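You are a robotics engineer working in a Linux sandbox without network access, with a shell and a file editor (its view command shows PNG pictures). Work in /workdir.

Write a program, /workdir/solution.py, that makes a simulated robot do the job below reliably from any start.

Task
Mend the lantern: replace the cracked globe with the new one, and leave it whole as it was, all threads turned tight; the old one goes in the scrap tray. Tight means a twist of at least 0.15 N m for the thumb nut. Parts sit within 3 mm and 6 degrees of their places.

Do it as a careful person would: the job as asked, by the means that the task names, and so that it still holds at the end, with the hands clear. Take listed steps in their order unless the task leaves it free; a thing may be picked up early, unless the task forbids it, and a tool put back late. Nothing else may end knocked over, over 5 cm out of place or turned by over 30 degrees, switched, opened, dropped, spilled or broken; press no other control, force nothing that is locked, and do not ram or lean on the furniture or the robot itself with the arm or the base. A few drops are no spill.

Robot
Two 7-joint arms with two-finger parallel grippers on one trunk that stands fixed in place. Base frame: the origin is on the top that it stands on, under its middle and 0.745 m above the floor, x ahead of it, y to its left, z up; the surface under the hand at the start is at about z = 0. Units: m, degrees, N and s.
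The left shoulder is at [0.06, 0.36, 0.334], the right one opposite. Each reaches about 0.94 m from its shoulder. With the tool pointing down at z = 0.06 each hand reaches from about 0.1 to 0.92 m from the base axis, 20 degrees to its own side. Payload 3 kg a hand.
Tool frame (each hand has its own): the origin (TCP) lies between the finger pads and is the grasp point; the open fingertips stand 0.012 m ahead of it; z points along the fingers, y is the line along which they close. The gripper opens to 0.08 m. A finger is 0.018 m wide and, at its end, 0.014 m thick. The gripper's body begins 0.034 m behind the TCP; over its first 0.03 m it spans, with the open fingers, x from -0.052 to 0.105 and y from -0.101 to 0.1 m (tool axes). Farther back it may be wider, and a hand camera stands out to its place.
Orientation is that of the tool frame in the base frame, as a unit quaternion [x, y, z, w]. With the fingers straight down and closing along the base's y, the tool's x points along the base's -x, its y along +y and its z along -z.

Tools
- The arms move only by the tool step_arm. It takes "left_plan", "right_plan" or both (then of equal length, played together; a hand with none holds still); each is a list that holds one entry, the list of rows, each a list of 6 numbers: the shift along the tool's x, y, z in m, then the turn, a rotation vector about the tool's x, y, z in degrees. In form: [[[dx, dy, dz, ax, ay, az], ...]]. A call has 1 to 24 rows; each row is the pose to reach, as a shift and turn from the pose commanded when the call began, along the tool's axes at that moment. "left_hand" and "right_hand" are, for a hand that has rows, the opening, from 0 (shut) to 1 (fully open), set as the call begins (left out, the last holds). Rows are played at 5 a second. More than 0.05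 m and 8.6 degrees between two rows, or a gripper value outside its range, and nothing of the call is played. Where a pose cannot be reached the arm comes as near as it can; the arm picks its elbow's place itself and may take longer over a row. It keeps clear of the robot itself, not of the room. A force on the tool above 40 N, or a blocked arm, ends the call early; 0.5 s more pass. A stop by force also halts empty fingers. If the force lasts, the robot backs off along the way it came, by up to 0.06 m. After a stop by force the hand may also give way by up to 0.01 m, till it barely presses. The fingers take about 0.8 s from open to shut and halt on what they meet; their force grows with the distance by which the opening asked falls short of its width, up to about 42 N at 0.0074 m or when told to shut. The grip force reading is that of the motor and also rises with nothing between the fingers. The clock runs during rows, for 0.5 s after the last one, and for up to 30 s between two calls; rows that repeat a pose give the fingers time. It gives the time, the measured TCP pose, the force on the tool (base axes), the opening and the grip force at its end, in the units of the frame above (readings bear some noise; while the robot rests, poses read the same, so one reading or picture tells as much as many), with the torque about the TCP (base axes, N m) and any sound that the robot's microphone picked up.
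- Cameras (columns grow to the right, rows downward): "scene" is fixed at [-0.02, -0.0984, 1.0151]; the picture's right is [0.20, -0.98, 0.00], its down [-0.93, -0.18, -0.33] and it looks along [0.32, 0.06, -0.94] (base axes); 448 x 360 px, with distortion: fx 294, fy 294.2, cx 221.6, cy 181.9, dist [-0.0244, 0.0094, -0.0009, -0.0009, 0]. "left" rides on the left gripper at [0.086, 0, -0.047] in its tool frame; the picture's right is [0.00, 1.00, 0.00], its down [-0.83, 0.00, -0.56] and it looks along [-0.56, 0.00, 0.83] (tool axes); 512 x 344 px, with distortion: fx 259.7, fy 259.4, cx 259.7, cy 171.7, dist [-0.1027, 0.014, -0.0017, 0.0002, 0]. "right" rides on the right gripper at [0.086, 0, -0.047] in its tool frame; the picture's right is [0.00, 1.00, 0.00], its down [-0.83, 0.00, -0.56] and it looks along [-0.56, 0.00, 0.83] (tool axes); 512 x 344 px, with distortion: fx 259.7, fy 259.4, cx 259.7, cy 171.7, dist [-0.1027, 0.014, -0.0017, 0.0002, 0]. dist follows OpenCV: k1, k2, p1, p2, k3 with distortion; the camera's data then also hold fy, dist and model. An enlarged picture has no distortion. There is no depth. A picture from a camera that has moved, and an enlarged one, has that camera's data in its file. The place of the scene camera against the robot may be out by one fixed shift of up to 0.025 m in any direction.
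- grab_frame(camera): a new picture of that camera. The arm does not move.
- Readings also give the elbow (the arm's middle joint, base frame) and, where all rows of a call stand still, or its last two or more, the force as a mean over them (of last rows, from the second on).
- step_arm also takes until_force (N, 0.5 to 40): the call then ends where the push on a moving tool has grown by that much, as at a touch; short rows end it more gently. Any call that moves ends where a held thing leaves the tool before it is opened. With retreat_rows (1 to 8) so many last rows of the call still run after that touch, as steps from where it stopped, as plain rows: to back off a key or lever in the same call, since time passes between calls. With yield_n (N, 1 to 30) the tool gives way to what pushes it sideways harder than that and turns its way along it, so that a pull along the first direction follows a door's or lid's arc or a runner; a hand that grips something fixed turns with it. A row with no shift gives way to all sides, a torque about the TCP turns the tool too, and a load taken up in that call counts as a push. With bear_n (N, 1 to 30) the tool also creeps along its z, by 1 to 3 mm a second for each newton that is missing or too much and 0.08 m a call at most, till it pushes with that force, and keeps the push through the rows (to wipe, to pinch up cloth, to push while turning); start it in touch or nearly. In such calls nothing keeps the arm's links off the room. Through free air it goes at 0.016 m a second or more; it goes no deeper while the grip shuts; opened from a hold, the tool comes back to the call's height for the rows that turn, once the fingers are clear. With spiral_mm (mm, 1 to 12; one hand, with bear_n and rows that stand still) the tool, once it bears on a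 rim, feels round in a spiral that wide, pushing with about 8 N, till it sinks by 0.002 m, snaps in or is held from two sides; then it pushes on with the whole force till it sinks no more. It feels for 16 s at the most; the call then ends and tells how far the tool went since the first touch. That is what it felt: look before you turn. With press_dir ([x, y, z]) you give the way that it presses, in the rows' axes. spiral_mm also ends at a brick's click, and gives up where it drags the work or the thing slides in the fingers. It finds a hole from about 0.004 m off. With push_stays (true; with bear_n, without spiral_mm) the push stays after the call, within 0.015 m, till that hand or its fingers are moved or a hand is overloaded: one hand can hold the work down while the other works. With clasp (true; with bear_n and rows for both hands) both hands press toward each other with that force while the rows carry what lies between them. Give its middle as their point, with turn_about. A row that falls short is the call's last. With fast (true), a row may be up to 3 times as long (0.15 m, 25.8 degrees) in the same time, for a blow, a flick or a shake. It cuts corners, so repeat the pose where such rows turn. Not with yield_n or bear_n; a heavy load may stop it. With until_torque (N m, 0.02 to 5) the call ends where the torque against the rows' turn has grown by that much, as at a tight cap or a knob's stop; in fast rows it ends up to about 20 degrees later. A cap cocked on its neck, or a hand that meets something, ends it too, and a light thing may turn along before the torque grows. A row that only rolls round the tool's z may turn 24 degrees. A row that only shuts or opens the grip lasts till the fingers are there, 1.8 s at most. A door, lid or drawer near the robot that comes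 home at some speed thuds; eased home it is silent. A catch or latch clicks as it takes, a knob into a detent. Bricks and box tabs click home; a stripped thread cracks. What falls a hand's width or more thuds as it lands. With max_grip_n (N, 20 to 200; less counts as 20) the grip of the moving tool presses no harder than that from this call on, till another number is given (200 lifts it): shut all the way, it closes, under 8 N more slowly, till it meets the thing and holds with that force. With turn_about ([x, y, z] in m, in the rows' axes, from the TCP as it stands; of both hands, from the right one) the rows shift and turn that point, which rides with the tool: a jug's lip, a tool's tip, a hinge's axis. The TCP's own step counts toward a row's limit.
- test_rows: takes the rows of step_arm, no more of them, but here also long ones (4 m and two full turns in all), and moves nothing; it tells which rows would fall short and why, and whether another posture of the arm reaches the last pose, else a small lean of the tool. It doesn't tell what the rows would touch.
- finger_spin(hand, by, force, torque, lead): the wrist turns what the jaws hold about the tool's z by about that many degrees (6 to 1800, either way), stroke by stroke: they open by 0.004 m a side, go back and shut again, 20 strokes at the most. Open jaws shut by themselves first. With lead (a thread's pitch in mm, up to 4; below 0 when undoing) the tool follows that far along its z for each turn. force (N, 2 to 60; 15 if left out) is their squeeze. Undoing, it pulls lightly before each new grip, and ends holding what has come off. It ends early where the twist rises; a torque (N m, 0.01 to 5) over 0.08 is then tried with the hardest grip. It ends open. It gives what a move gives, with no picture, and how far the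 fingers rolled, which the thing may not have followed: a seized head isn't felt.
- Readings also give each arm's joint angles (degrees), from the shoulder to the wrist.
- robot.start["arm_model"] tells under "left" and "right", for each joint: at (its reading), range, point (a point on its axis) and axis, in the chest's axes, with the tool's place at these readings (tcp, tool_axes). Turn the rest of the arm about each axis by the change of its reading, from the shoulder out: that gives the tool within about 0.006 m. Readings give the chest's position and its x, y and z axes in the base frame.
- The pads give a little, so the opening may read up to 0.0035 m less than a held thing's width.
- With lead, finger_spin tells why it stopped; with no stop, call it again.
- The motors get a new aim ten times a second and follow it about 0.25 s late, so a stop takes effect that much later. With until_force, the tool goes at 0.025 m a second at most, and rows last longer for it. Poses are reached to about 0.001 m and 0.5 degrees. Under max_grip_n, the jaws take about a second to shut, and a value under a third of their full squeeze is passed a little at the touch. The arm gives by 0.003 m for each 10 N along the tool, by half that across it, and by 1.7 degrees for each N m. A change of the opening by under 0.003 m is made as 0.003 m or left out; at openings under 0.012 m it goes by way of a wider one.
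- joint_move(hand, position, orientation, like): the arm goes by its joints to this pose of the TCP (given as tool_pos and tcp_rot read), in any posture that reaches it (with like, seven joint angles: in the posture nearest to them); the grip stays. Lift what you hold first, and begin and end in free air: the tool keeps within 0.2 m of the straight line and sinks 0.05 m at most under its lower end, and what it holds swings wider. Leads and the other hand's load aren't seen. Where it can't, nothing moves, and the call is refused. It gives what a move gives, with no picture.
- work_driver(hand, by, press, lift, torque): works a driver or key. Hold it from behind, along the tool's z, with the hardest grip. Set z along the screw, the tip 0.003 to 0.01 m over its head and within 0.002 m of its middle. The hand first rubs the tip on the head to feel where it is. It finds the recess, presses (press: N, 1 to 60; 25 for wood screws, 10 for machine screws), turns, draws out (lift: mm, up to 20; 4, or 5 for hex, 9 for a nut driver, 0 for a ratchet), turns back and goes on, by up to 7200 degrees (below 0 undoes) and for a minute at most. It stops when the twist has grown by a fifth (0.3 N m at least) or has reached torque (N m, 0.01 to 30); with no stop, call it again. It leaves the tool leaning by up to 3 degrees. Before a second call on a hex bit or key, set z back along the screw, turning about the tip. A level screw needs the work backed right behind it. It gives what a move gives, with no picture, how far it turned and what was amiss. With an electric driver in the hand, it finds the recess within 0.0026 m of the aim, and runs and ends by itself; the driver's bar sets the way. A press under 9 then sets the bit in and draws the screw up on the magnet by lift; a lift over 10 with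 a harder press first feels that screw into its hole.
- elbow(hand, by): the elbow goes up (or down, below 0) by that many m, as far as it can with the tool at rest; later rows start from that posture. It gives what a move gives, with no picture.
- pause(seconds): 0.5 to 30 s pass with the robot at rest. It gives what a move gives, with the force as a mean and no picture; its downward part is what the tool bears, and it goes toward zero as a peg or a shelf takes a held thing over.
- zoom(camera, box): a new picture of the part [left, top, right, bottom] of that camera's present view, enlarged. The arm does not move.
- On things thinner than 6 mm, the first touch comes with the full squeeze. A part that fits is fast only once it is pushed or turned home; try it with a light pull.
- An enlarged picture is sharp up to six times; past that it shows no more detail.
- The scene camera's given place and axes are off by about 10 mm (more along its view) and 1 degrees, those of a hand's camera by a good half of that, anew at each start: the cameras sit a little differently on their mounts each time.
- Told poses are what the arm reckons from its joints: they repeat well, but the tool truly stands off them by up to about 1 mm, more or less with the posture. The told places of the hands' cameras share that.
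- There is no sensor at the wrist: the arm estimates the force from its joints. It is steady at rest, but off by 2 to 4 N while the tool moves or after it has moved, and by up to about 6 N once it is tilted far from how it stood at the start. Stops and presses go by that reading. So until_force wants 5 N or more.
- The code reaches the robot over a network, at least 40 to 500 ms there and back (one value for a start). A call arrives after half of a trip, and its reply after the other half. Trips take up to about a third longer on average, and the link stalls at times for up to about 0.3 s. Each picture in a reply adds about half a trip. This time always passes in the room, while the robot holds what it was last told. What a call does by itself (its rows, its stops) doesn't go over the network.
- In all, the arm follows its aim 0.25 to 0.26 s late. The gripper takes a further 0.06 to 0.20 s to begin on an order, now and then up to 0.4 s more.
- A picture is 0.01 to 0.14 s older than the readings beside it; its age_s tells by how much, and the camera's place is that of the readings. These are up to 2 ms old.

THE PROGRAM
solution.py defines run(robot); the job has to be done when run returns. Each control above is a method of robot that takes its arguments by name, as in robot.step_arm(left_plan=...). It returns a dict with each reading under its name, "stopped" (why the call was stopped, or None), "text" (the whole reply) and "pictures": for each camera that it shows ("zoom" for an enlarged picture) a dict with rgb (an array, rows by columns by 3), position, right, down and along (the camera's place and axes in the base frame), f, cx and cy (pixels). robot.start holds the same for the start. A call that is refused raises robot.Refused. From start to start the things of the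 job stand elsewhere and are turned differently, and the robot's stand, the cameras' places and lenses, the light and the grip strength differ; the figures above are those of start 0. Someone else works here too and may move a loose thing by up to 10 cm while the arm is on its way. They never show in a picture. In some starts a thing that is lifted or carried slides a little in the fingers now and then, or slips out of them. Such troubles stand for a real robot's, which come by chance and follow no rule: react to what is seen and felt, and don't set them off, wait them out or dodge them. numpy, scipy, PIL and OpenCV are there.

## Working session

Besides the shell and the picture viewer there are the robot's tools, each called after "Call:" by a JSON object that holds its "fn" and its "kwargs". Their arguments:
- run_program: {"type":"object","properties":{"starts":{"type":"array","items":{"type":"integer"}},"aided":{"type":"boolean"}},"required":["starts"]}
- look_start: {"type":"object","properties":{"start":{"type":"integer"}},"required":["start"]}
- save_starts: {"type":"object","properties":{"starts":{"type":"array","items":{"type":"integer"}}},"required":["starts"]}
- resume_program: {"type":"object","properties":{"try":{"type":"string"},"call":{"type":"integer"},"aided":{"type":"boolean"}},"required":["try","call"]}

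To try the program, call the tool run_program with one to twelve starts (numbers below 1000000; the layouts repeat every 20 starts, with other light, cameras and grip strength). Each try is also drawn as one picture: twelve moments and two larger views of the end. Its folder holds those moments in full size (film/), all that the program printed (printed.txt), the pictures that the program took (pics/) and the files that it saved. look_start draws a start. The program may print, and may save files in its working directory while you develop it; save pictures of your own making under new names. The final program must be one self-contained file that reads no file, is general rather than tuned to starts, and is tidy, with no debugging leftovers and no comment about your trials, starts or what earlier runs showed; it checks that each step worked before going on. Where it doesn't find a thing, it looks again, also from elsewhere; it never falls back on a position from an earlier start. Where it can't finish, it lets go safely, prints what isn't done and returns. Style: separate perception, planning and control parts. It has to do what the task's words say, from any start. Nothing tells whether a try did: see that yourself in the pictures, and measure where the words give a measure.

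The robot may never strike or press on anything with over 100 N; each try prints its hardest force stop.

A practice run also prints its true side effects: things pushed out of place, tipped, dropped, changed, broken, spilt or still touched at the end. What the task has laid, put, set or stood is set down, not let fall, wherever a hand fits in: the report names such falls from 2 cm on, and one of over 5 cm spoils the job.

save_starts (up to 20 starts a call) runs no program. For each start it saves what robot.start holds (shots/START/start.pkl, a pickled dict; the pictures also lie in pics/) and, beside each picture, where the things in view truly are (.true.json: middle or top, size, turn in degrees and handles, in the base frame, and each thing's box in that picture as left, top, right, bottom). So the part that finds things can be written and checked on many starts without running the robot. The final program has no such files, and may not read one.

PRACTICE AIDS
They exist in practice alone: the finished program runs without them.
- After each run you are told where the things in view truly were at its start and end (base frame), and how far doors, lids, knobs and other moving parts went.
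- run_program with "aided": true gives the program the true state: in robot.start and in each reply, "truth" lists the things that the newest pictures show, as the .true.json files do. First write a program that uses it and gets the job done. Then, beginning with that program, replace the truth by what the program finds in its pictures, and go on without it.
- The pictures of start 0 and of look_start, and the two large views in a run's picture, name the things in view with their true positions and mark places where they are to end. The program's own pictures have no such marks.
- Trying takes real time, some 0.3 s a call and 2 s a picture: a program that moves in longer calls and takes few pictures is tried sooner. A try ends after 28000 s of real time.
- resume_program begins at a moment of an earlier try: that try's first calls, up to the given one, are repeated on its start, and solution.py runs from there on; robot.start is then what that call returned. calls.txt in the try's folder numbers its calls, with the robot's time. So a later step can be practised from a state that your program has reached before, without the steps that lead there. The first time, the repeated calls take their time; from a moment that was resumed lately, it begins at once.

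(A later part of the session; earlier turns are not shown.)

```bash
cd /workdir && ls && wc -l src/*.py dev/debug.py && cat src/00_head.py
```

```text
__pycache__
build.sh
dev
mont.py
montage.py
my
pics
runs
shots
solution.py
src
src_old
src_v1
start0
  113 src/00_head.py
  278 src/10_view.py
   79 src/12_shapes.py
  158 src/15_find.py
  113 src/20_plan.py
  193 src/30_arm.py
  708 src/40_job.py
   35 dev/debug.py
 1677 total
"""Change the globe of a lantern with two arms and their hand cameras.

Parts: measures of the things, perception, planning, control, and the job itself.
Lengths are in metres and angles in degrees, in the robot's base frame.
"""
import itertools
import math
from typing import NamedTuple

import cv2
import numpy as np
from scipy import ndimage
from scipy.optimize import least_squares
from scipy.spatial.transform import Rotation

# ======================================================================================
# Measures of the things
# ======================================================================================

POSTS = (0.048, -0.048)             # where the two posts stand, along the lantern's x axis
TANK_RADIUS, STUD_TOP = 0.06, 0.141
NUT_RADIUS, NUT_BORE, NUT_WHEEL, NUT_HEIGHT = 0.01253, 0.00325, 0.010, 0.014
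NUT_TOP = 0.146                     # top of a tight nut
THREAD_PITCH, THREAD_LENGTH = 0.001, 0.006
TIGHT = 0.15                        # N m
DOME_RADIUS, KNOB_RADIUS, HOOD_HEIGHT, HOOD_TOP = 0.034, 0.0109, 0.041, 0.163
GLOBE_RADIUS, GLOBE_BORE, GLOBE_HEIGHT, GLOBE_TOP = 0.028, 0.0246, 0.075, 0.127
SCRAP_SIZE, SCRAP_RIM, TRAY_FLOOR = np.array([0.17, 0.15]), 0.03, 0.004

# A finger as blocks between cross sections: (tool z, half width, span outward from the pad).
FINGER_PARTS = [[(0.013, 0.010, (-0.0005, 0.011)), (-0.009, 0.011, (-0.0005, 0.017))],
                [(-0.007, 0.011, (0.003, 0.017)), (-0.034, 0.012, (0.008, 0.028))]]

FINGERTIP, PALM = 0.012, 0.034      # ahead of the TCP and behind it

UP = np.array([0.0, 0.0, 1.0])


class Trouble(Exception):
    """A step did not work."""


class Slip(Trouble):
    """A part has left the fingers."""


def at(xy, z):
    return np.array([xy[0], xy[1], z], float)


def heading(angle):
    return np.array([math.cos(math.radians(angle)), math.sin(math.radians(angle))])


def bearing(vector):
    return math.degrees(math.atan2(vector[1], vector[0]))


def length(vector):
    return float(np.linalg.norm(vector))


def limited(vector, most):
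    return vector * min(1.0, most / (length(vector) + 1e-12))


def wrap(angle, period=360.0):
    return (angle + period / 2) % period - period / 2


def rotation(vector):
    return Rotation.from_rotvec(vector, degrees=True).as_matrix()


def tool_axes(yaw, pitch=0.0):
    """Fingers down. At yaw 0 the camera rides on the -x side; pitch swings the fingers to that side."""
    return rotation([0, 0, yaw]) @ np.diag([-1.0, 1.0, -1.0]) @ rotation([0, pitch, 0])


class Pose(NamedTuple):
    position: np.ndarray
    axes: np.ndarray

    def __matmul__(self, other):
        return Pose(self.carry(other.position), self.axes @ other.axes)

    def carry(self, points):
        return self.position + np.asarray(points) @ self.axes.T

    def inverse(self):
        return Pose(-self.position @ self.axes, self.axes.T)

    def changed(self, change, frame):
        """Shifted along the axes of a frame, and turned about them."""
        return Pose(self.position + frame @ change[:3], rotation(frame @ change[3:]) @ self.axes)

    @property
    def yaw(self):
        return bearing(self.axes[:, 0])

    @property
    def tilt(self):
        return math.degrees(math.acos(min(1.0, self.axes[2, 2])))


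def upright(position, yaw=0.0):
    return Pose(np.array(position, float), rotation([0, 0, yaw]))


def circle(centre, radius):
    return centre + radius * np.array([at(heading(angle), 0) for angle in range(0, 360, 15)])
```

```bash
cd /workdir && cat src/40_job.py
```

```text
# ======================================================================================
# The job
# ======================================================================================

CLEAR = 0.2                 # TCP height at which empty fingers pass over the lantern
SPIN_GRIP = 0.0055          # TCP over a nut's top while it is turned
SPIN_OPENING = 0.032
TWIST_STEP = 6.0            # between two looks while a nut is tightened
FINGER_TIGHT = 0.38         # N m, about the most that the fingers can give


class Bench:
    """Looking at, fetching and setting down the things on the table."""

    def __init__(self, robot):
        self.arms = [Arm(robot, name) for name in ("left", "right")]
        self.nuts = [Part("thumb nut", NUT, "brass", x, NUT_TOP) for x in POSTS]
        self.hood = Part("hood", HOOD, "paint", 0, HOOD_TOP)
        self.old = Part("cracked globe", GLOBE, "brass", 0, GLOBE_TOP)
        self.new = Part("new globe", GLOBE, "white", 0, GLOBE_TOP)
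        self.parts = self.nuts + [self.hood, self.old, self.new]
        self.lantern = Lantern(self.nuts + [self.hood, self.old])
        self.arm = self.table = self.scrap = self.idle_turn = self.trouble = None
        self.surveys = 0

    # ---- arms ----

    def use(self, arm, work):
        """Makes an arm the working one, and turns the other's shoulder narrow side on to the work."""
        idle = next(one for one in self.arms if one is not arm)
        turn = float(np.clip(10 - idle.side * idle.azimuth(np.asarray(work)), 10, 55))
        if not self.arm:
            for one in self.arms:
                one.rise(0.39)
        elif arm is not self.arm:
            self.withdraw()
        if arm is not self.arm or (abs(turn - self.idle_turn) > 10 and length(work[:2] - idle.shoulder) < 0.33):
            idle.posture([turn, -15, -turn - 55, 110, 0, 75, -45])
            self.idle_turn = turn
        if arm is not self.arm:
            arm.posture([5, -30, 0, 125, 0, 115, 0])
            self.arm = arm
        if arm.wood is None:
            arm.wood = table_colour([arm.look()])
        if self.lantern.pose and not arm.mount.proven:
            self.search_lantern()

    def withdraw(self):
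        position = np.array([0.32, 0.08 * self.arm.side, 0.4])
        self.arm.travel(position, nearest_yaw(self.arm, position, self.arm.yaw), height=self.clear_height())

    def arm_for(self, places):
        """The arm that suits some places best; the working one unless it is cramped."""
        return max(self.arms, key=lambda arm: min(reach_margin(arm, places), 0.025) + 0.005 * (arm is self.arm))

    def clear_height(self):
        """The TCP height at which the hand, with what it holds, passes over everything."""
        part = self.arm.held
        top = HOOD_TOP if self.hood in self.lantern.parts else STUD_TOP
        return max(CLEAR, top + 0.022 + part.in_hand.position[2] + part.kind.height) if part else CLEAR

    def obstacles(self, but):
        loose = [part for part in self.parts if part.pose is not None and part is not but]
        found = [Obstacle(part.pose.position[:2], part.kind.radius, part.pose.position[2]) for part in loose]
        found.append(Obstacle(self.lantern.pose.position[:2], TANK_RADIUS, HOOD_TOP))
        if self.old.pose is None and but is not self.old and self.scrap is not None:
            found.append(Obstacle(self.scrap[0], 0.04, GLOBE_HEIGHT + TRAY_FLOOR))
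        return found

    # ---- looking ----

    def look_round(self):
        """Surveys the whole table, each time from other places."""
        arm, views = self.arm, []
        ahead, aside, yaw = ((0.35, 0.0, 0), (0.36, -0.05, 15), (0.38, 0.04, -15))[self.surveys % 3]
        self.surveys += 1
        across = sorted((0.33, 0.06, -0.2), key=lambda y: abs(arm.side * y - arm.aim[1]))
        for y in sorted(across, reverse=across[0] > 0):
            arm.travel(np.array([ahead, arm.side * (y + aside), 0.45]), yaw, 30, height=self.clear_height())
            DBG["tag"] = "survey"  # DEBUG
            views.append(arm.look())
            if arm.held:
                views[-1].block(arm.held.hull(arm.pose @ arm.held.in_hand))
        arm.wood = table_colour(views)
        survey = Survey(views, arm.wood)
        self.table, self.scrap = Table(survey), survey.scrap_tray() or self.scrap
        return survey

    def hover(self, point, yaws, above, back=0.02, pitch=0.0):
        """Goes to look at a point, with the first of the yaws that is in reach. Returns whether one was."""
        arm = self.arm
        for yaw in yaws:
            position = viewpoint(arm, point, yaw, above, back)
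            if arm.reaches(arm.route(position, yaw, pitch, self.clear_height())):
                arm.travel(position, yaw, pitch, self.clear_height())
                return True
        return False

    def calibrate(self, sighting, guess):
        """Learns how the camera sits on the hand from more views of the lantern. Returns the lantern's pose, or None."""
        arm, sightings = self.arm, [sighting]
        guess, misfit = arm.mount.learn(sightings, guess)
        yaw = usable_yaws(arm, guess.position, guess.yaw + 90, 180, 55)[0]
        side = 1 if yaw < arm.yaw else -1
        for turn, pitch in ((50, 0), (0, 15), (-50, 0), (-25, 0), (0, 0), (25, 0)):
            if len(sightings) < 4 and self.hover(at(guess.position, NUT_TOP), [yaw + side * turn], 0.056, 0.01 + 0.003 * pitch, pitch):
                DBG["tag"] = "calibrate"  # DEBUG
                view = arm.look(guess.carry(np.concatenate([circle(point, 0.015) for point in sighting.points[::10]])))
                found = sight(view, sighting.shape, guess, 0.015, 0.005, 3, 1.0, sighting.covers)
                if found.good:
                    sightings.append(found)
                    guess, misfit = arm.mount.learn(sightings, guess)
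                log("calibrate", round(found.support, 2), arm.mount.error, guess.position, guess.yaw, misfit)  # DEBUG
        arm.mount.proven = len(sightings) > 2 and misfit < 0.0007
        return guess if arm.mount.proven else None

    def see_lantern(self, view, reach=0.008, turn=6.0):
        """Updates the lantern's pose from a view. Returns whether it was found."""
        lantern, part = self.lantern, self.arm.held
        shape, covers = lantern.model()
        if part:
            covers.append((part.shape, lantern.pose.inverse() @ view.carrier @ part.in_hand))
        guess = upright(at(lantern.pose.position, 0), lantern.pose.yaw)
        found = sight(view, shape, guess, reach, 0.0, turn, covers=covers)
        debug_sight("lantern", found, self.arm)  # DEBUG
        if found.good:
            lantern.pose = upright(found.position, found.pose.yaw)
        return found.good

    def inspect_lantern(self, xy):
        """Looks for the lantern near xy, whichever way it is turned. Returns whether it was found."""
        arm, lantern = self.arm, self.lantern
        if not self.hover(at(xy, NUT_TOP), usable_yaws(arm, xy), 0.14):
            return False
        DBG["tag"] = "find"  # DEBUG
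        guess = upright(at(xy, 0), lantern.pose.yaw if lantern.pose else 0.0)
        rise, lean = (0.0, 0.15) if arm.mount.proven else (0.015, 1.5)
        shape, covers = lantern.model()
        found = sight(arm.look(), shape, guess, 0.03, rise, 90, lean, covers)
        debug_sight("lantern?", found, arm)  # DEBUG
        pose = upright(at(found.position, 0), found.pose.yaw) if found.good else None
        if pose and not arm.mount.proven:
            pose = self.calibrate(found, pose)
        lantern.pose = pose or lantern.pose
        return pose is not None

    def search_lantern(self):
        """Looks for the lantern where it last was, and then all over the table."""
        if self.lantern.pose and self.inspect_lantern(self.lantern.pose.position[:2]):
            return
        if not any(self.inspect_lantern(xy) for xy in self.look_round().lanterns()):
            raise Trouble("the lantern was not found")

    def overlook_lantern(self, turn, yaw=None):
        """A close look at the lantern, which may have swung round a post by turn. Returns whether it was found."""
        arm, pose = self.arm, self.lantern.pose
        yaw = nearest_yaw(arm, pose.position, pose.yaw + 90, 180) if yaw is None else yaw
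        above = self.clear_height() + 0.006 - NUT_TOP
        arm.travel(viewpoint(arm, at(pose.position, NUT_TOP), yaw, above), yaw, height=self.clear_height() - 0.015)
        DBG["tag"] = "overview"  # DEBUG
        return self.see_lantern(arm.look(), 0.008 + POSTS[0] * math.radians(turn), turn)

    def find_lantern(self, turn=9.0, yaw=None):
        if not self.overlook_lantern(turn, yaw):
            self.search_lantern()
            if not self.overlook_lantern(4.0):
                raise Trouble("the lantern is not where it just was")

    def see_part(self, part, guess, reach, turn=4.0, rise=0.004, lean=0.15):
        """A close look at an upright part. Returns its pose, or None."""
        covers = []
        if length((guess.position - self.lantern.pose.position)[:2]) < TANK_RADIUS:
            covers = [(BASE_SHAPE, guess.inverse() @ self.lantern.pose)]
        DBG["tag"] = "part"  # DEBUG
        view = self.arm.look(part.hull(guess, reach + 0.003))
        found = sight(view, part.shape, guess, reach, rise, 0 if part.kind.round else turn, lean, covers)
        debug_sight(part.name, found, self.arm)  # DEBUG
        return upright(found.position, found.pose.yaw) if found.good else None

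    def see_on_lantern(self, part):
        """Looks whether a part that was let go over its place is on the lantern. Returns its pose there, or None."""
        lantern = self.lantern
        seat = lantern.pose @ upright(part.seat)
        self.arm.travel(seat.position + UP * 0.055, self.work_yaw(part), height=seat.position[2] + 0.055)
        pose = (self.see_part(part, lantern.place(part), 0.003)
                or self.see_part(part, seat @ upright(UP * 0.008), 0.008, 12, 0.009, 3.0))
        lantern.parts = [other for other in lantern.parts if other is not part] + [part] * bool(pose)
        if pose:
            part.pose, part.rise = None, max(pose.position[2] - seat.position[2], 0.0)
        else:
            part.pose, part.yaw = upright(at(seat.position, part.kind.height)), None
        return pose

    def inspect_part(self, part, guess):
        """Looks for a loose part near a guess. Returns whether it was found."""
        xy = guess.position[:2]
        self.use(self.arm_for([xy]), xy)
        yaws = sorted(usable_yaws(self.arm, xy), key=lambda yaw: part.yaw is not None and abs(yaw - part.yaw))
        pose = self.hover(at(xy, CLEAR), yaws, 0, 0.01) and self.see_part(part, guess, 0.02, 90)
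        if not pose or abs(pose.position[2] - part.kind.height - TRAY_FLOOR / 2) > 0.006:
            return False
        part.pose = pose
        return True

    def likely_places(self, part, survey):
        if part is self.new:
            return survey.white_globes()
        radius = min(part.kind.radius, DOME_RADIUS)
        others = self.obstacles(part)
        places = [xy for xy in survey.blobs(part.material, 0.6 * part.kind.height, radius)
                  if all(length(xy - other.xy) > 0.8 * other.radius for other in others)]
        return sorted(places, key=lambda xy: length(xy - part.pose.position[:2]))

    def find_part(self, part):
        """Looks at a loose part from above; where it is not in its place, all over the table."""
        if part.pose is not None and self.inspect_part(part, part.pose):
            return
        for xy in self.likely_places(part, self.look_round()):
            if self.inspect_part(part, upright(at(xy, part.kind.height), part.pose.yaw if part.pose else 0.0)):
                return
        raise Trouble(f"the {part.name} was not found")

    def see_held(self, view):
        """Updates how the held part sits in the fingers."""
        part = self.arm.held
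        found = sight_held(view, part)
        debug_sight("held " + part.name, found, self.arm, view.carrier.inverse() @ found.pose)  # DEBUG
        if not found.good:
            raise Trouble(f"the {part.name} is not as it was in the fingers")
        part.in_hand = view.carrier.inverse() @ found.pose
        return found.pose

    # ---- picking up and setting down ----

    def first_reached(self, position, yaws, swing=0.0):
        """The first of the yaws with which the tool gets down to a position and can swing there, or None."""
        arm, height = self.arm, self.clear_height()
        for yaw in yaws:
            goals = arm.route(at(position, height), yaw, height=height)
            goals += [arm.goal(at(position, z), yaw, 0) for z in np.linspace(height, position[2], 15)]
            if arm.reaches(goals + [arm.goal(position - UP * 0.006, yaw + turn, 0) for turn in (-swing, swing)]):
                return yaw
        return None

    def work_yaw(self, part, swing=0.0):
        """The yaw for a part's place on the lantern: the fingers close along the posts' line on the hood, else across it."""
        position = self.lantern.place(part).position
        yaws = usable_yaws(self.arm, position, self.lantern.pose.yaw + 90 * (part is self.hood), 180, swing + 10)
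        yaw = self.first_reached(position + UP * part.kind.grip, yaws, swing)
        if yaw is None:
            raise Trouble(f"the place of the {part.name} is out of reach")
        return yaw

    def loose_yaw(self, part):
        """The yaw at which to take a loose part."""
        arm, kind = self.arm, part.kind
        position = part.pose.position + UP * kind.grip
        yaws = usable_yaws(arm, position) if kind.round else usable_yaws(arm, position, part.pose.yaw + 90, 180)
        ranked = self.table.grip_yaws(arm, position, yaws, kind.opening, self.obstacles(part))
        ranked.sort(key=lambda item: item[0] + abs(item[1] - (arm.yaw if part.yaw is None else part.yaw)) / 1000)
        if not kind.round:      # first those that let it go back the same way round
            turn = self.lantern.pose.yaw - part.pose.yaw
            ranked.sort(key=lambda item: not usable_yaws(arm, self.lantern.pose.position, item[1] + turn, 360))
        yaw = self.first_reached(position, [yaw for _, yaw in ranked])
        if yaw is None:
            raise Trouble(f"there is no room to take the {part.name}")
        return yaw

    def pick_up(self, part, pose, yaw):
        arm, kind = self.arm, part.kind
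        arm.travel(at(pose.position, CLEAR), yaw, height=CLEAR, opening=kind.opening)
        arm.lower(pose.position + UP * 0.035)
        pose = self.see_part(part, pose, 0.005)
        if pose is None:
            raise Trouble(f"the {part.name} is not where it just was")
        yaw = yaw if kind.round else yaw + wrap(pose.yaw + 90 - yaw, 180)
        arm.centre_on(pose.position + UP * 0.03, yaw)
        arm.lower(pose.position + UP * kind.grip)
        arm.centre_on(pose.position + UP * kind.grip)
        part.in_hand = arm.pose.inverse() @ pose
< truncated lines 283-413 >
... the height at which the camera saw its top while it was tight

    def begin(self):
        self.use(self.arms[0], [0.3, 0.0])
        self.search_lantern()
        for xy in self.table.survey.white_globes()[:1]:
            self.new.pose = upright(at(xy, GLOBE_HEIGHT + TRAY_FLOOR))

    # ---- nuts on their posts ----

    def see_nut(self, nut, reach):
        """Looks at a nut between the fingers. Updates its height and the lantern's place, and returns its top."""
        guess = self.lantern.place(nut)
        DBG["tag"] = "nut"  # DEBUG
        view = self.arm.look(circle(guess.position, NUT_RADIUS + reach + 0.002))
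        found = sight(view, NUT_FACE, guess, reach, 0.002)
        if not found.good:
            raise Trouble("a nut is not where it just was")
        self.lantern.pose = upright(self.lantern.pose.position + at(found.position - guess.position, 0), self.lantern.pose.yaw)
        rise = found.position[2] - self.seated.setdefault(nut, found.position[2])
        nut.rise += (rise - nut.rise) * (0.35 if abs(rise - nut.rise) < 0.0006 else 1)
        log("nut", self.nuts.index(nut), round(found.support, 2), found.position, "rise", round(rise * 1000, 2), round(nut.rise * 1000, 2), "tool", np.round(self.arm.pose.inverse().carry(found.position) * 1000, 1), "yaw", round(self.arm.yaw), self.arm.force, self.arm.reply["clock"])  # DEBUG
        return found.position

    def face_nut(self, nut):
        """Readies an arm for work on a nut, and returns the yaw in the middle of its strokes."""
        if self.arm.held:
            self.park()
        for _ in range(2):
            place = self.lantern.place(nut).position
            self.use(self.arm_for([place]), place)
            self.find_lantern()
            if self.arm is self.arm_for([self.lantern.place(nut).position]):
                break
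        return self.work_yaw(nut, 48)

    def square(self, yaw):
        return yaw + wrap(self.lantern.pose.yaw - yaw, 180)

    def straddle(self, nut, yaw):
        """From above: brings the open fingers down on either side of a nut."""
        arm = self.arm
        top = self.lantern.place(nut).position
        arm.travel(top + UP * 0.035, yaw, height=top[2] + 0.035, opening=SPIN_OPENING, max_grip_n=NUT.squeeze)
        arm.lower(top + UP * SPIN_GRIP)

    def stroke(self, nut, top, turn, shift=np.zeros(3), speed=23.0):
        """Grips a nut and turns it by some degrees, while the tool also makes a small shift."""
        arm = self.arm
        arm.centre_on(top + UP * SPIN_GRIP)
        before = arm.pose.position  # DEBUG
        arm.go(arm.goal(arm.aim + shift + UP * THREAD_PITCH * turn / 360, arm.yaw + turn), turn=speed, wait=3, opening=0.0)
        log("      stroke", round(turn), "off", np.round((before - top) * 1000, 1), "shift", np.round(shift * 1000, 1), "moved", np.round((arm.pose.position - before) * 1000, 1), arm.force, arm.gap)  # DEBUG
        if not arm.holds(nut):
            raise Trouble("the fingers do not turn the nut")
        nut.rise = float(np.clip(nut.rise + THREAD_PITCH * turn / 360, 0, THREAD_LENGTH))

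    def spin(self, nut, sense, goal, extra=0):
        """Turns a nut up (sense 1) or down (-1) till its rise has passed the goal, and then by some extra strokes."""
        middle, stalled = self.face_nut(nut), 0
        arm, home = self.arm, self.lantern.place(nut).position
        while stalled < 2:
            first, middle = nut.rise, self.square(middle)
            self.straddle(nut, middle - sense * half_stroke(nut.rise))
            for count in range(9):
                top, left = self.see_nut(nut, 0.004), 360 * sense * (goal - nut.rise) / THREAD_PITCH
                if left < 15:
                    extra -= 1
                    if extra < 0:
                        return
                turn = sense * min(sense * (middle - arm.yaw) + half_stroke(nut.rise), left if sense < 0 else 180)
                if nut.rise < THREAD_LENGTH - THREAD_PITCH / 2:
                    shift = limited(0.2 * at(home - top, 0), 0.0006)    # keeps the lantern from walking off
                else:
                    shift = -0.0007 * UP * (sense < 0)                  # helps the thread to take
                self.stroke(nut, top, turn, shift)
                back = middle - sense * half_stroke(nut.rise) if count < 8 else arm.yaw
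                arm.go(arm.goal(top + UP * (SPIN_GRIP + THREAD_PITCH * turn / 360), back), turn=23, wait=2, settle=1, opening=SPIN_OPENING)
                arm.trim()
            self.find_lantern(15.0, arm.yaw)
            stalled += sense * (nut.rise - first) < 0.0008
        raise Trouble("a nut does not follow its thread")

    def take_off_nut(self, nut):
        if nut in self.lantern.parts:
            self.spin(nut, 1, THREAD_LENGTH - 0.0003, extra=3)
        self.put_aside(nut)

    def turned_along(self):
        """While a nut is gripped: looks whether the lantern has left its yaw."""
        pose, (shape, covers) = self.lantern.pose, self.lantern.model((NUT, HOOD))
        DBG["tag"] = "along"  # DEBUG
        found = sight(self.arm.look(), shape, pose, 0.008, 0.0, 8.0, 0.7, covers)
        log("      along", round(found.support, 2), round(wrap(pose.yaw - found.pose.yaw), 1), round(found.pose.tilt, 1))  # DEBUG
        return found.support < 0.4 or wrap(pose.yaw - found.pose.yaw) > 3 or found.pose.tilt > 2

    def twist_step(self):
        self.arm.go(self.arm.goal(yaw=self.arm.yaw - TWIST_STEP), turn=TWIST_STEP)
        return self.arm.twist

    def firm_stroke(self, nut, middle):
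        """Turns a nut down step by step, till it is hard to turn or the lantern turns along. Returns by how much.

        The hand bears on the nut, so that the lantern stands firm; the twist counts from what the same steps read in the air.
        """
        arm, top = self.arm, self.lantern.place(nut).position
        arm.travel(top + UP * 0.035, middle + 30 + 4 * TWIST_STEP, height=top[2] + 0.035)
        idle = np.mean([self.twist_step() for _ in range(4)])
        self.straddle(nut, middle + 30)
        top = self.see_nut(nut, 0.004)
        arm.centre_on(top + UP * SPIN_GRIP)
        arm.grip(0.0)
        if not arm.holds(nut):
            raise Trouble("the fingers do not turn the nut")
        inward = limited(at(arm.shoulder - top[:2], 0), 0.0006) + limited(at(self.lantern.pose.position - top, 0), 0.0004)
        arm.go(arm.goal(arm.aim + inward - UP * 0.003), step=0.002)
        twists = [0.0]
        while arm.yaw > middle - 29:
            twists.append(self.twist_step() - idle)
            nut.twist = max(nut.twist, np.mean(twists[-2:]))
            log("      firm", round(twists[-1], 2), "turned 0", arm.force, arm.pose.position, arm.gap); show(arm, "thumb nut", "lantern base")  # DEBUG
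            if nut.twist > FINGER_TIGHT or self.turned_along():
                break
        arm.grip(SPIN_OPENING)
        log("release", "idle", round(idle, 2))  # DEBUG
        return middle + 30 - arm.yaw

    def tighten(self, nut):
        """Tight is a twist well over the measure; or one over it, at which the lantern turns along or the fingers slip."""
        middle, left = self.face_nut(nut), 300 + 360 * nut.rise / THREAD_PITCH
        while left > 0:
            before = self.lantern.pose.yaw
            left -= max(self.firm_stroke(nut, self.square(middle)), 20)
            self.find_lantern(15.0, self.arm.yaw)
            stuck = wrap(before - self.lantern.pose.yaw) > 2.5 or left <= 0
            log("twist", stuck, nut.twist, nut.rise); show(self.arm, "thumb nut", "lantern base")  # DEBUG
            if nut.rise > 0.0005:
                nut.twist = 0.0
            elif nut.twist > (TIGHT if stuck else FINGER_TIGHT):
                print(f"A nut is tight, at about {nut.twist:.2f} N m.")
                return
        raise Trouble("a nut does not get tight")

    # ---- parts off and on ----

    def put_aside(self, part):
        if part in self.lantern.parts or self.arm.held is part:
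            self.fetch(part, self.lantern.place(part).position)
            self.park()

    def scrap_spots(self):
        """Places in the scrap tray, as (xy, yaw), the best first."""
        arm, (middle, side) = self.arm, self.scrap
        spots = []
        for along, across in itertools.product((0, -0.03, 0.03), (0, -0.02, 0.02)):
            xy = middle + along * heading(side) + across * heading(side + 90)
            position = at(xy, TRAY_FLOOR + GLOBE_HEIGHT + GLOBE.grip)
            ranked = self.table.grip_yaws(arm, position, usable_yaws(arm, xy), GLOBE.opening, self.obstacles(self.old))
            spots += [(cost + 2 * length(xy - middle) + 3 * crampedness(arm, xy), xy, yaw) for cost, yaw in ranked[:4]]
        return [spot[1:] for spot in sorted(spots, key=lambda spot: spot[0])]

    def scrapped(self):
        """Looks whether the cracked globe already stands in the scrap tray."""
        if self.old.pose is None or self.scrap is None:
            return False
        self.find_part(self.old)
        offset = upright(at(self.scrap[0], 0), self.scrap[1]).inverse().carry(self.old.pose.position)[:2]
        return bool(np.all(np.abs(offset) < SCRAP_SIZE / 2 - GLOBE_RADIUS))

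    def scrap_old_globe(self):
        if self.scrapped():
            return
        if self.old not in self.lantern.parts:
            self.look_round()
        for _ in range(3):
            if self.scrap is not None:
                self.fetch(self.old, self.scrap[0])
                self.use(self.arm, self.scrap[0])
                if self.set_down(self.scrap_spots(), TRAY_FLOOR, "grey"):
                    return
            self.look_round()
        raise Trouble("the scrap tray was not found")

    def line_up(self, part, yaw, above):
        """Brings the held part straight above its place on the lantern, with both in view. Returns the yaw."""
        arm = self.arm
        for count in range(4):
            if not part.kind.round:
                yaw += wrap(self.lantern.pose.yaw - yaw_in_hand(part) - yaw, 180)
            position, yaw, pitch = carrying_pose(part, self.lantern.place(part).position + UP * above, yaw)
            if count and length(position - arm.pose.position) < 0.002 and abs(pitch - arm.pitch) < 1.2 and abs(yaw - arm.yaw) < 1.2:
                arm.centre_on(position, yaw, pitch)
                return yaw
            if abs(pitch) > 10:
                break
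            if arm.aim[2] > position[2] + 0.02:
                arm.travel(at(position, arm.aim[2]), yaw, pitch, step=0.03)
                arm.lower(position)
            arm.centre_on(position, yaw, pitch)
            DBG["tag"] = "lineup"  # DEBUG
            view = arm.look()
            self.see_held(view)
            if not self.see_lantern(view, 0.003, 2.0):
                raise Trouble("the lantern is not where it just was")
        arm.rise(self.clear_height())
        self.park()
        raise Trouble(f"the {part.name} could not be lined up")

    def sits(self, part):
        """Looks whether a part that was set on the lantern is in its place."""
        place = self.lantern.pose.carry(part.seat + UP * THREAD_LENGTH * (part.kind is NUT))
        pose = self.see_on_lantern(part)
        return bool(pose) and length(pose.position - place) < 0.0022

    def fit(self, part):
        """Sets a part in its place on the lantern."""
        if part in self.lantern.parts and self.sits(part):
            return
        self.fetch(part, self.lantern.place(part).position)
        part.rise = THREAD_LENGTH * (part.kind is NUT)
        self.find_lantern()
        arm, yaw = self.arm, self.work_yaw(part)
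        if part is self.hood:   # the same way round as it was, if the wrist can
            yaws = usable_yaws(arm, self.lantern.pose.position, self.lantern.pose.yaw - yaw_in_hand(part), 360)
            yaw = self.first_reached(self.lantern.place(part).position, yaws) or yaw
        if part.kind is GLOBE:
            yaw = self.line_up(part, yaw, STUD_TOP + 0.015 + GLOBE_HEIGHT - GLOBE_TOP)
        yaw = self.line_up(part, yaw, part.kind.hover)
        if part is self.hood:
            arm.lower(arm.aim - UP * 0.012)
        self.bring_down(self.lantern.place(part).position, yaw, (-0.002, 0.0015))
        self.let_go()
        self.lantern.parts.append(part)
        if not self.sits(part):
            raise Trouble(f"the {part.name} does not sit in its place")

    def put_on_nut(self, nut):
        if nut not in self.lantern.parts or nut.rise > THREAD_LENGTH - THREAD_PITCH / 2:
            self.fit(nut)
        self.spin(nut, -1, 0.0004)

    def leave(self):
        if self.arm.held:
            self.park()
        self.withdraw()

    def give_up(self):
        """With no place found for the held part: lowers it till it rests on what lies below, and lets it go."""
        if self.arm.held:
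            self.arm.touch_down(self.arm.held.kind.height)
            self.let_go()
        self.arm.escape(CLEAR)

    def steps(self):
        first, second = self.nuts
        return [("find the lantern", self.begin),
                ("take off the first nut", lambda: self.take_off_nut(first)),
                ("take off the second nut", lambda: self.take_off_nut(second)),
                ("take off the hood", lambda: self.put_aside(self.hood)),
                ("put the cracked globe in the scrap tray", self.scrap_old_globe),
                ("put in the new globe", lambda: self.fit(self.new)),
                ("put on the hood", lambda: self.fit(self.hood)),
                ("screw on the first nut", lambda: self.put_on_nut(first)),
                ("screw on the second nut", lambda: self.put_on_nut(second)),
                ("tighten the second nut", lambda: self.tighten(second)),
                ("tighten the first nut", lambda: self.tighten(first)),
                ("take the hands away", self.leave)]


def attempt(job, robot, step, tries=6):
    """Runs a step till it works. Returns whether it did."""
    for _ in range(tries):
        try:
            if job.trouble and job.arm:
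                job.recover()
            step()
            return True
        except (Trouble, robot.Refused, ValueError, cv2.error) as trouble:
            print(f"Trouble: {trouble}")
            log("TROUBLE", trouble, job.arm.reply["clock"], "" if isinstance(trouble, Trouble) else __import__("traceback").format_exc()); show(job.arm)  # DEBUG
            job.trouble = trouble
    return False


def run(robot):
    job = Job(robot)
    job = debug_resume(robot) or job  # DEBUG
    steps = job.steps()
    for index, (name, step) in enumerate(steps):
        if debug_step(job, index, name): continue  # DEBUG
        if not attempt(job, robot, step):
            if job.arm and not attempt(job, robot, job.leave, 2):
                attempt(job, robot, job.give_up, 2)
            print("Not done: " + "; ".join(name for name, _ in steps[index:]))
            return
    print("The lantern is mended.")
```

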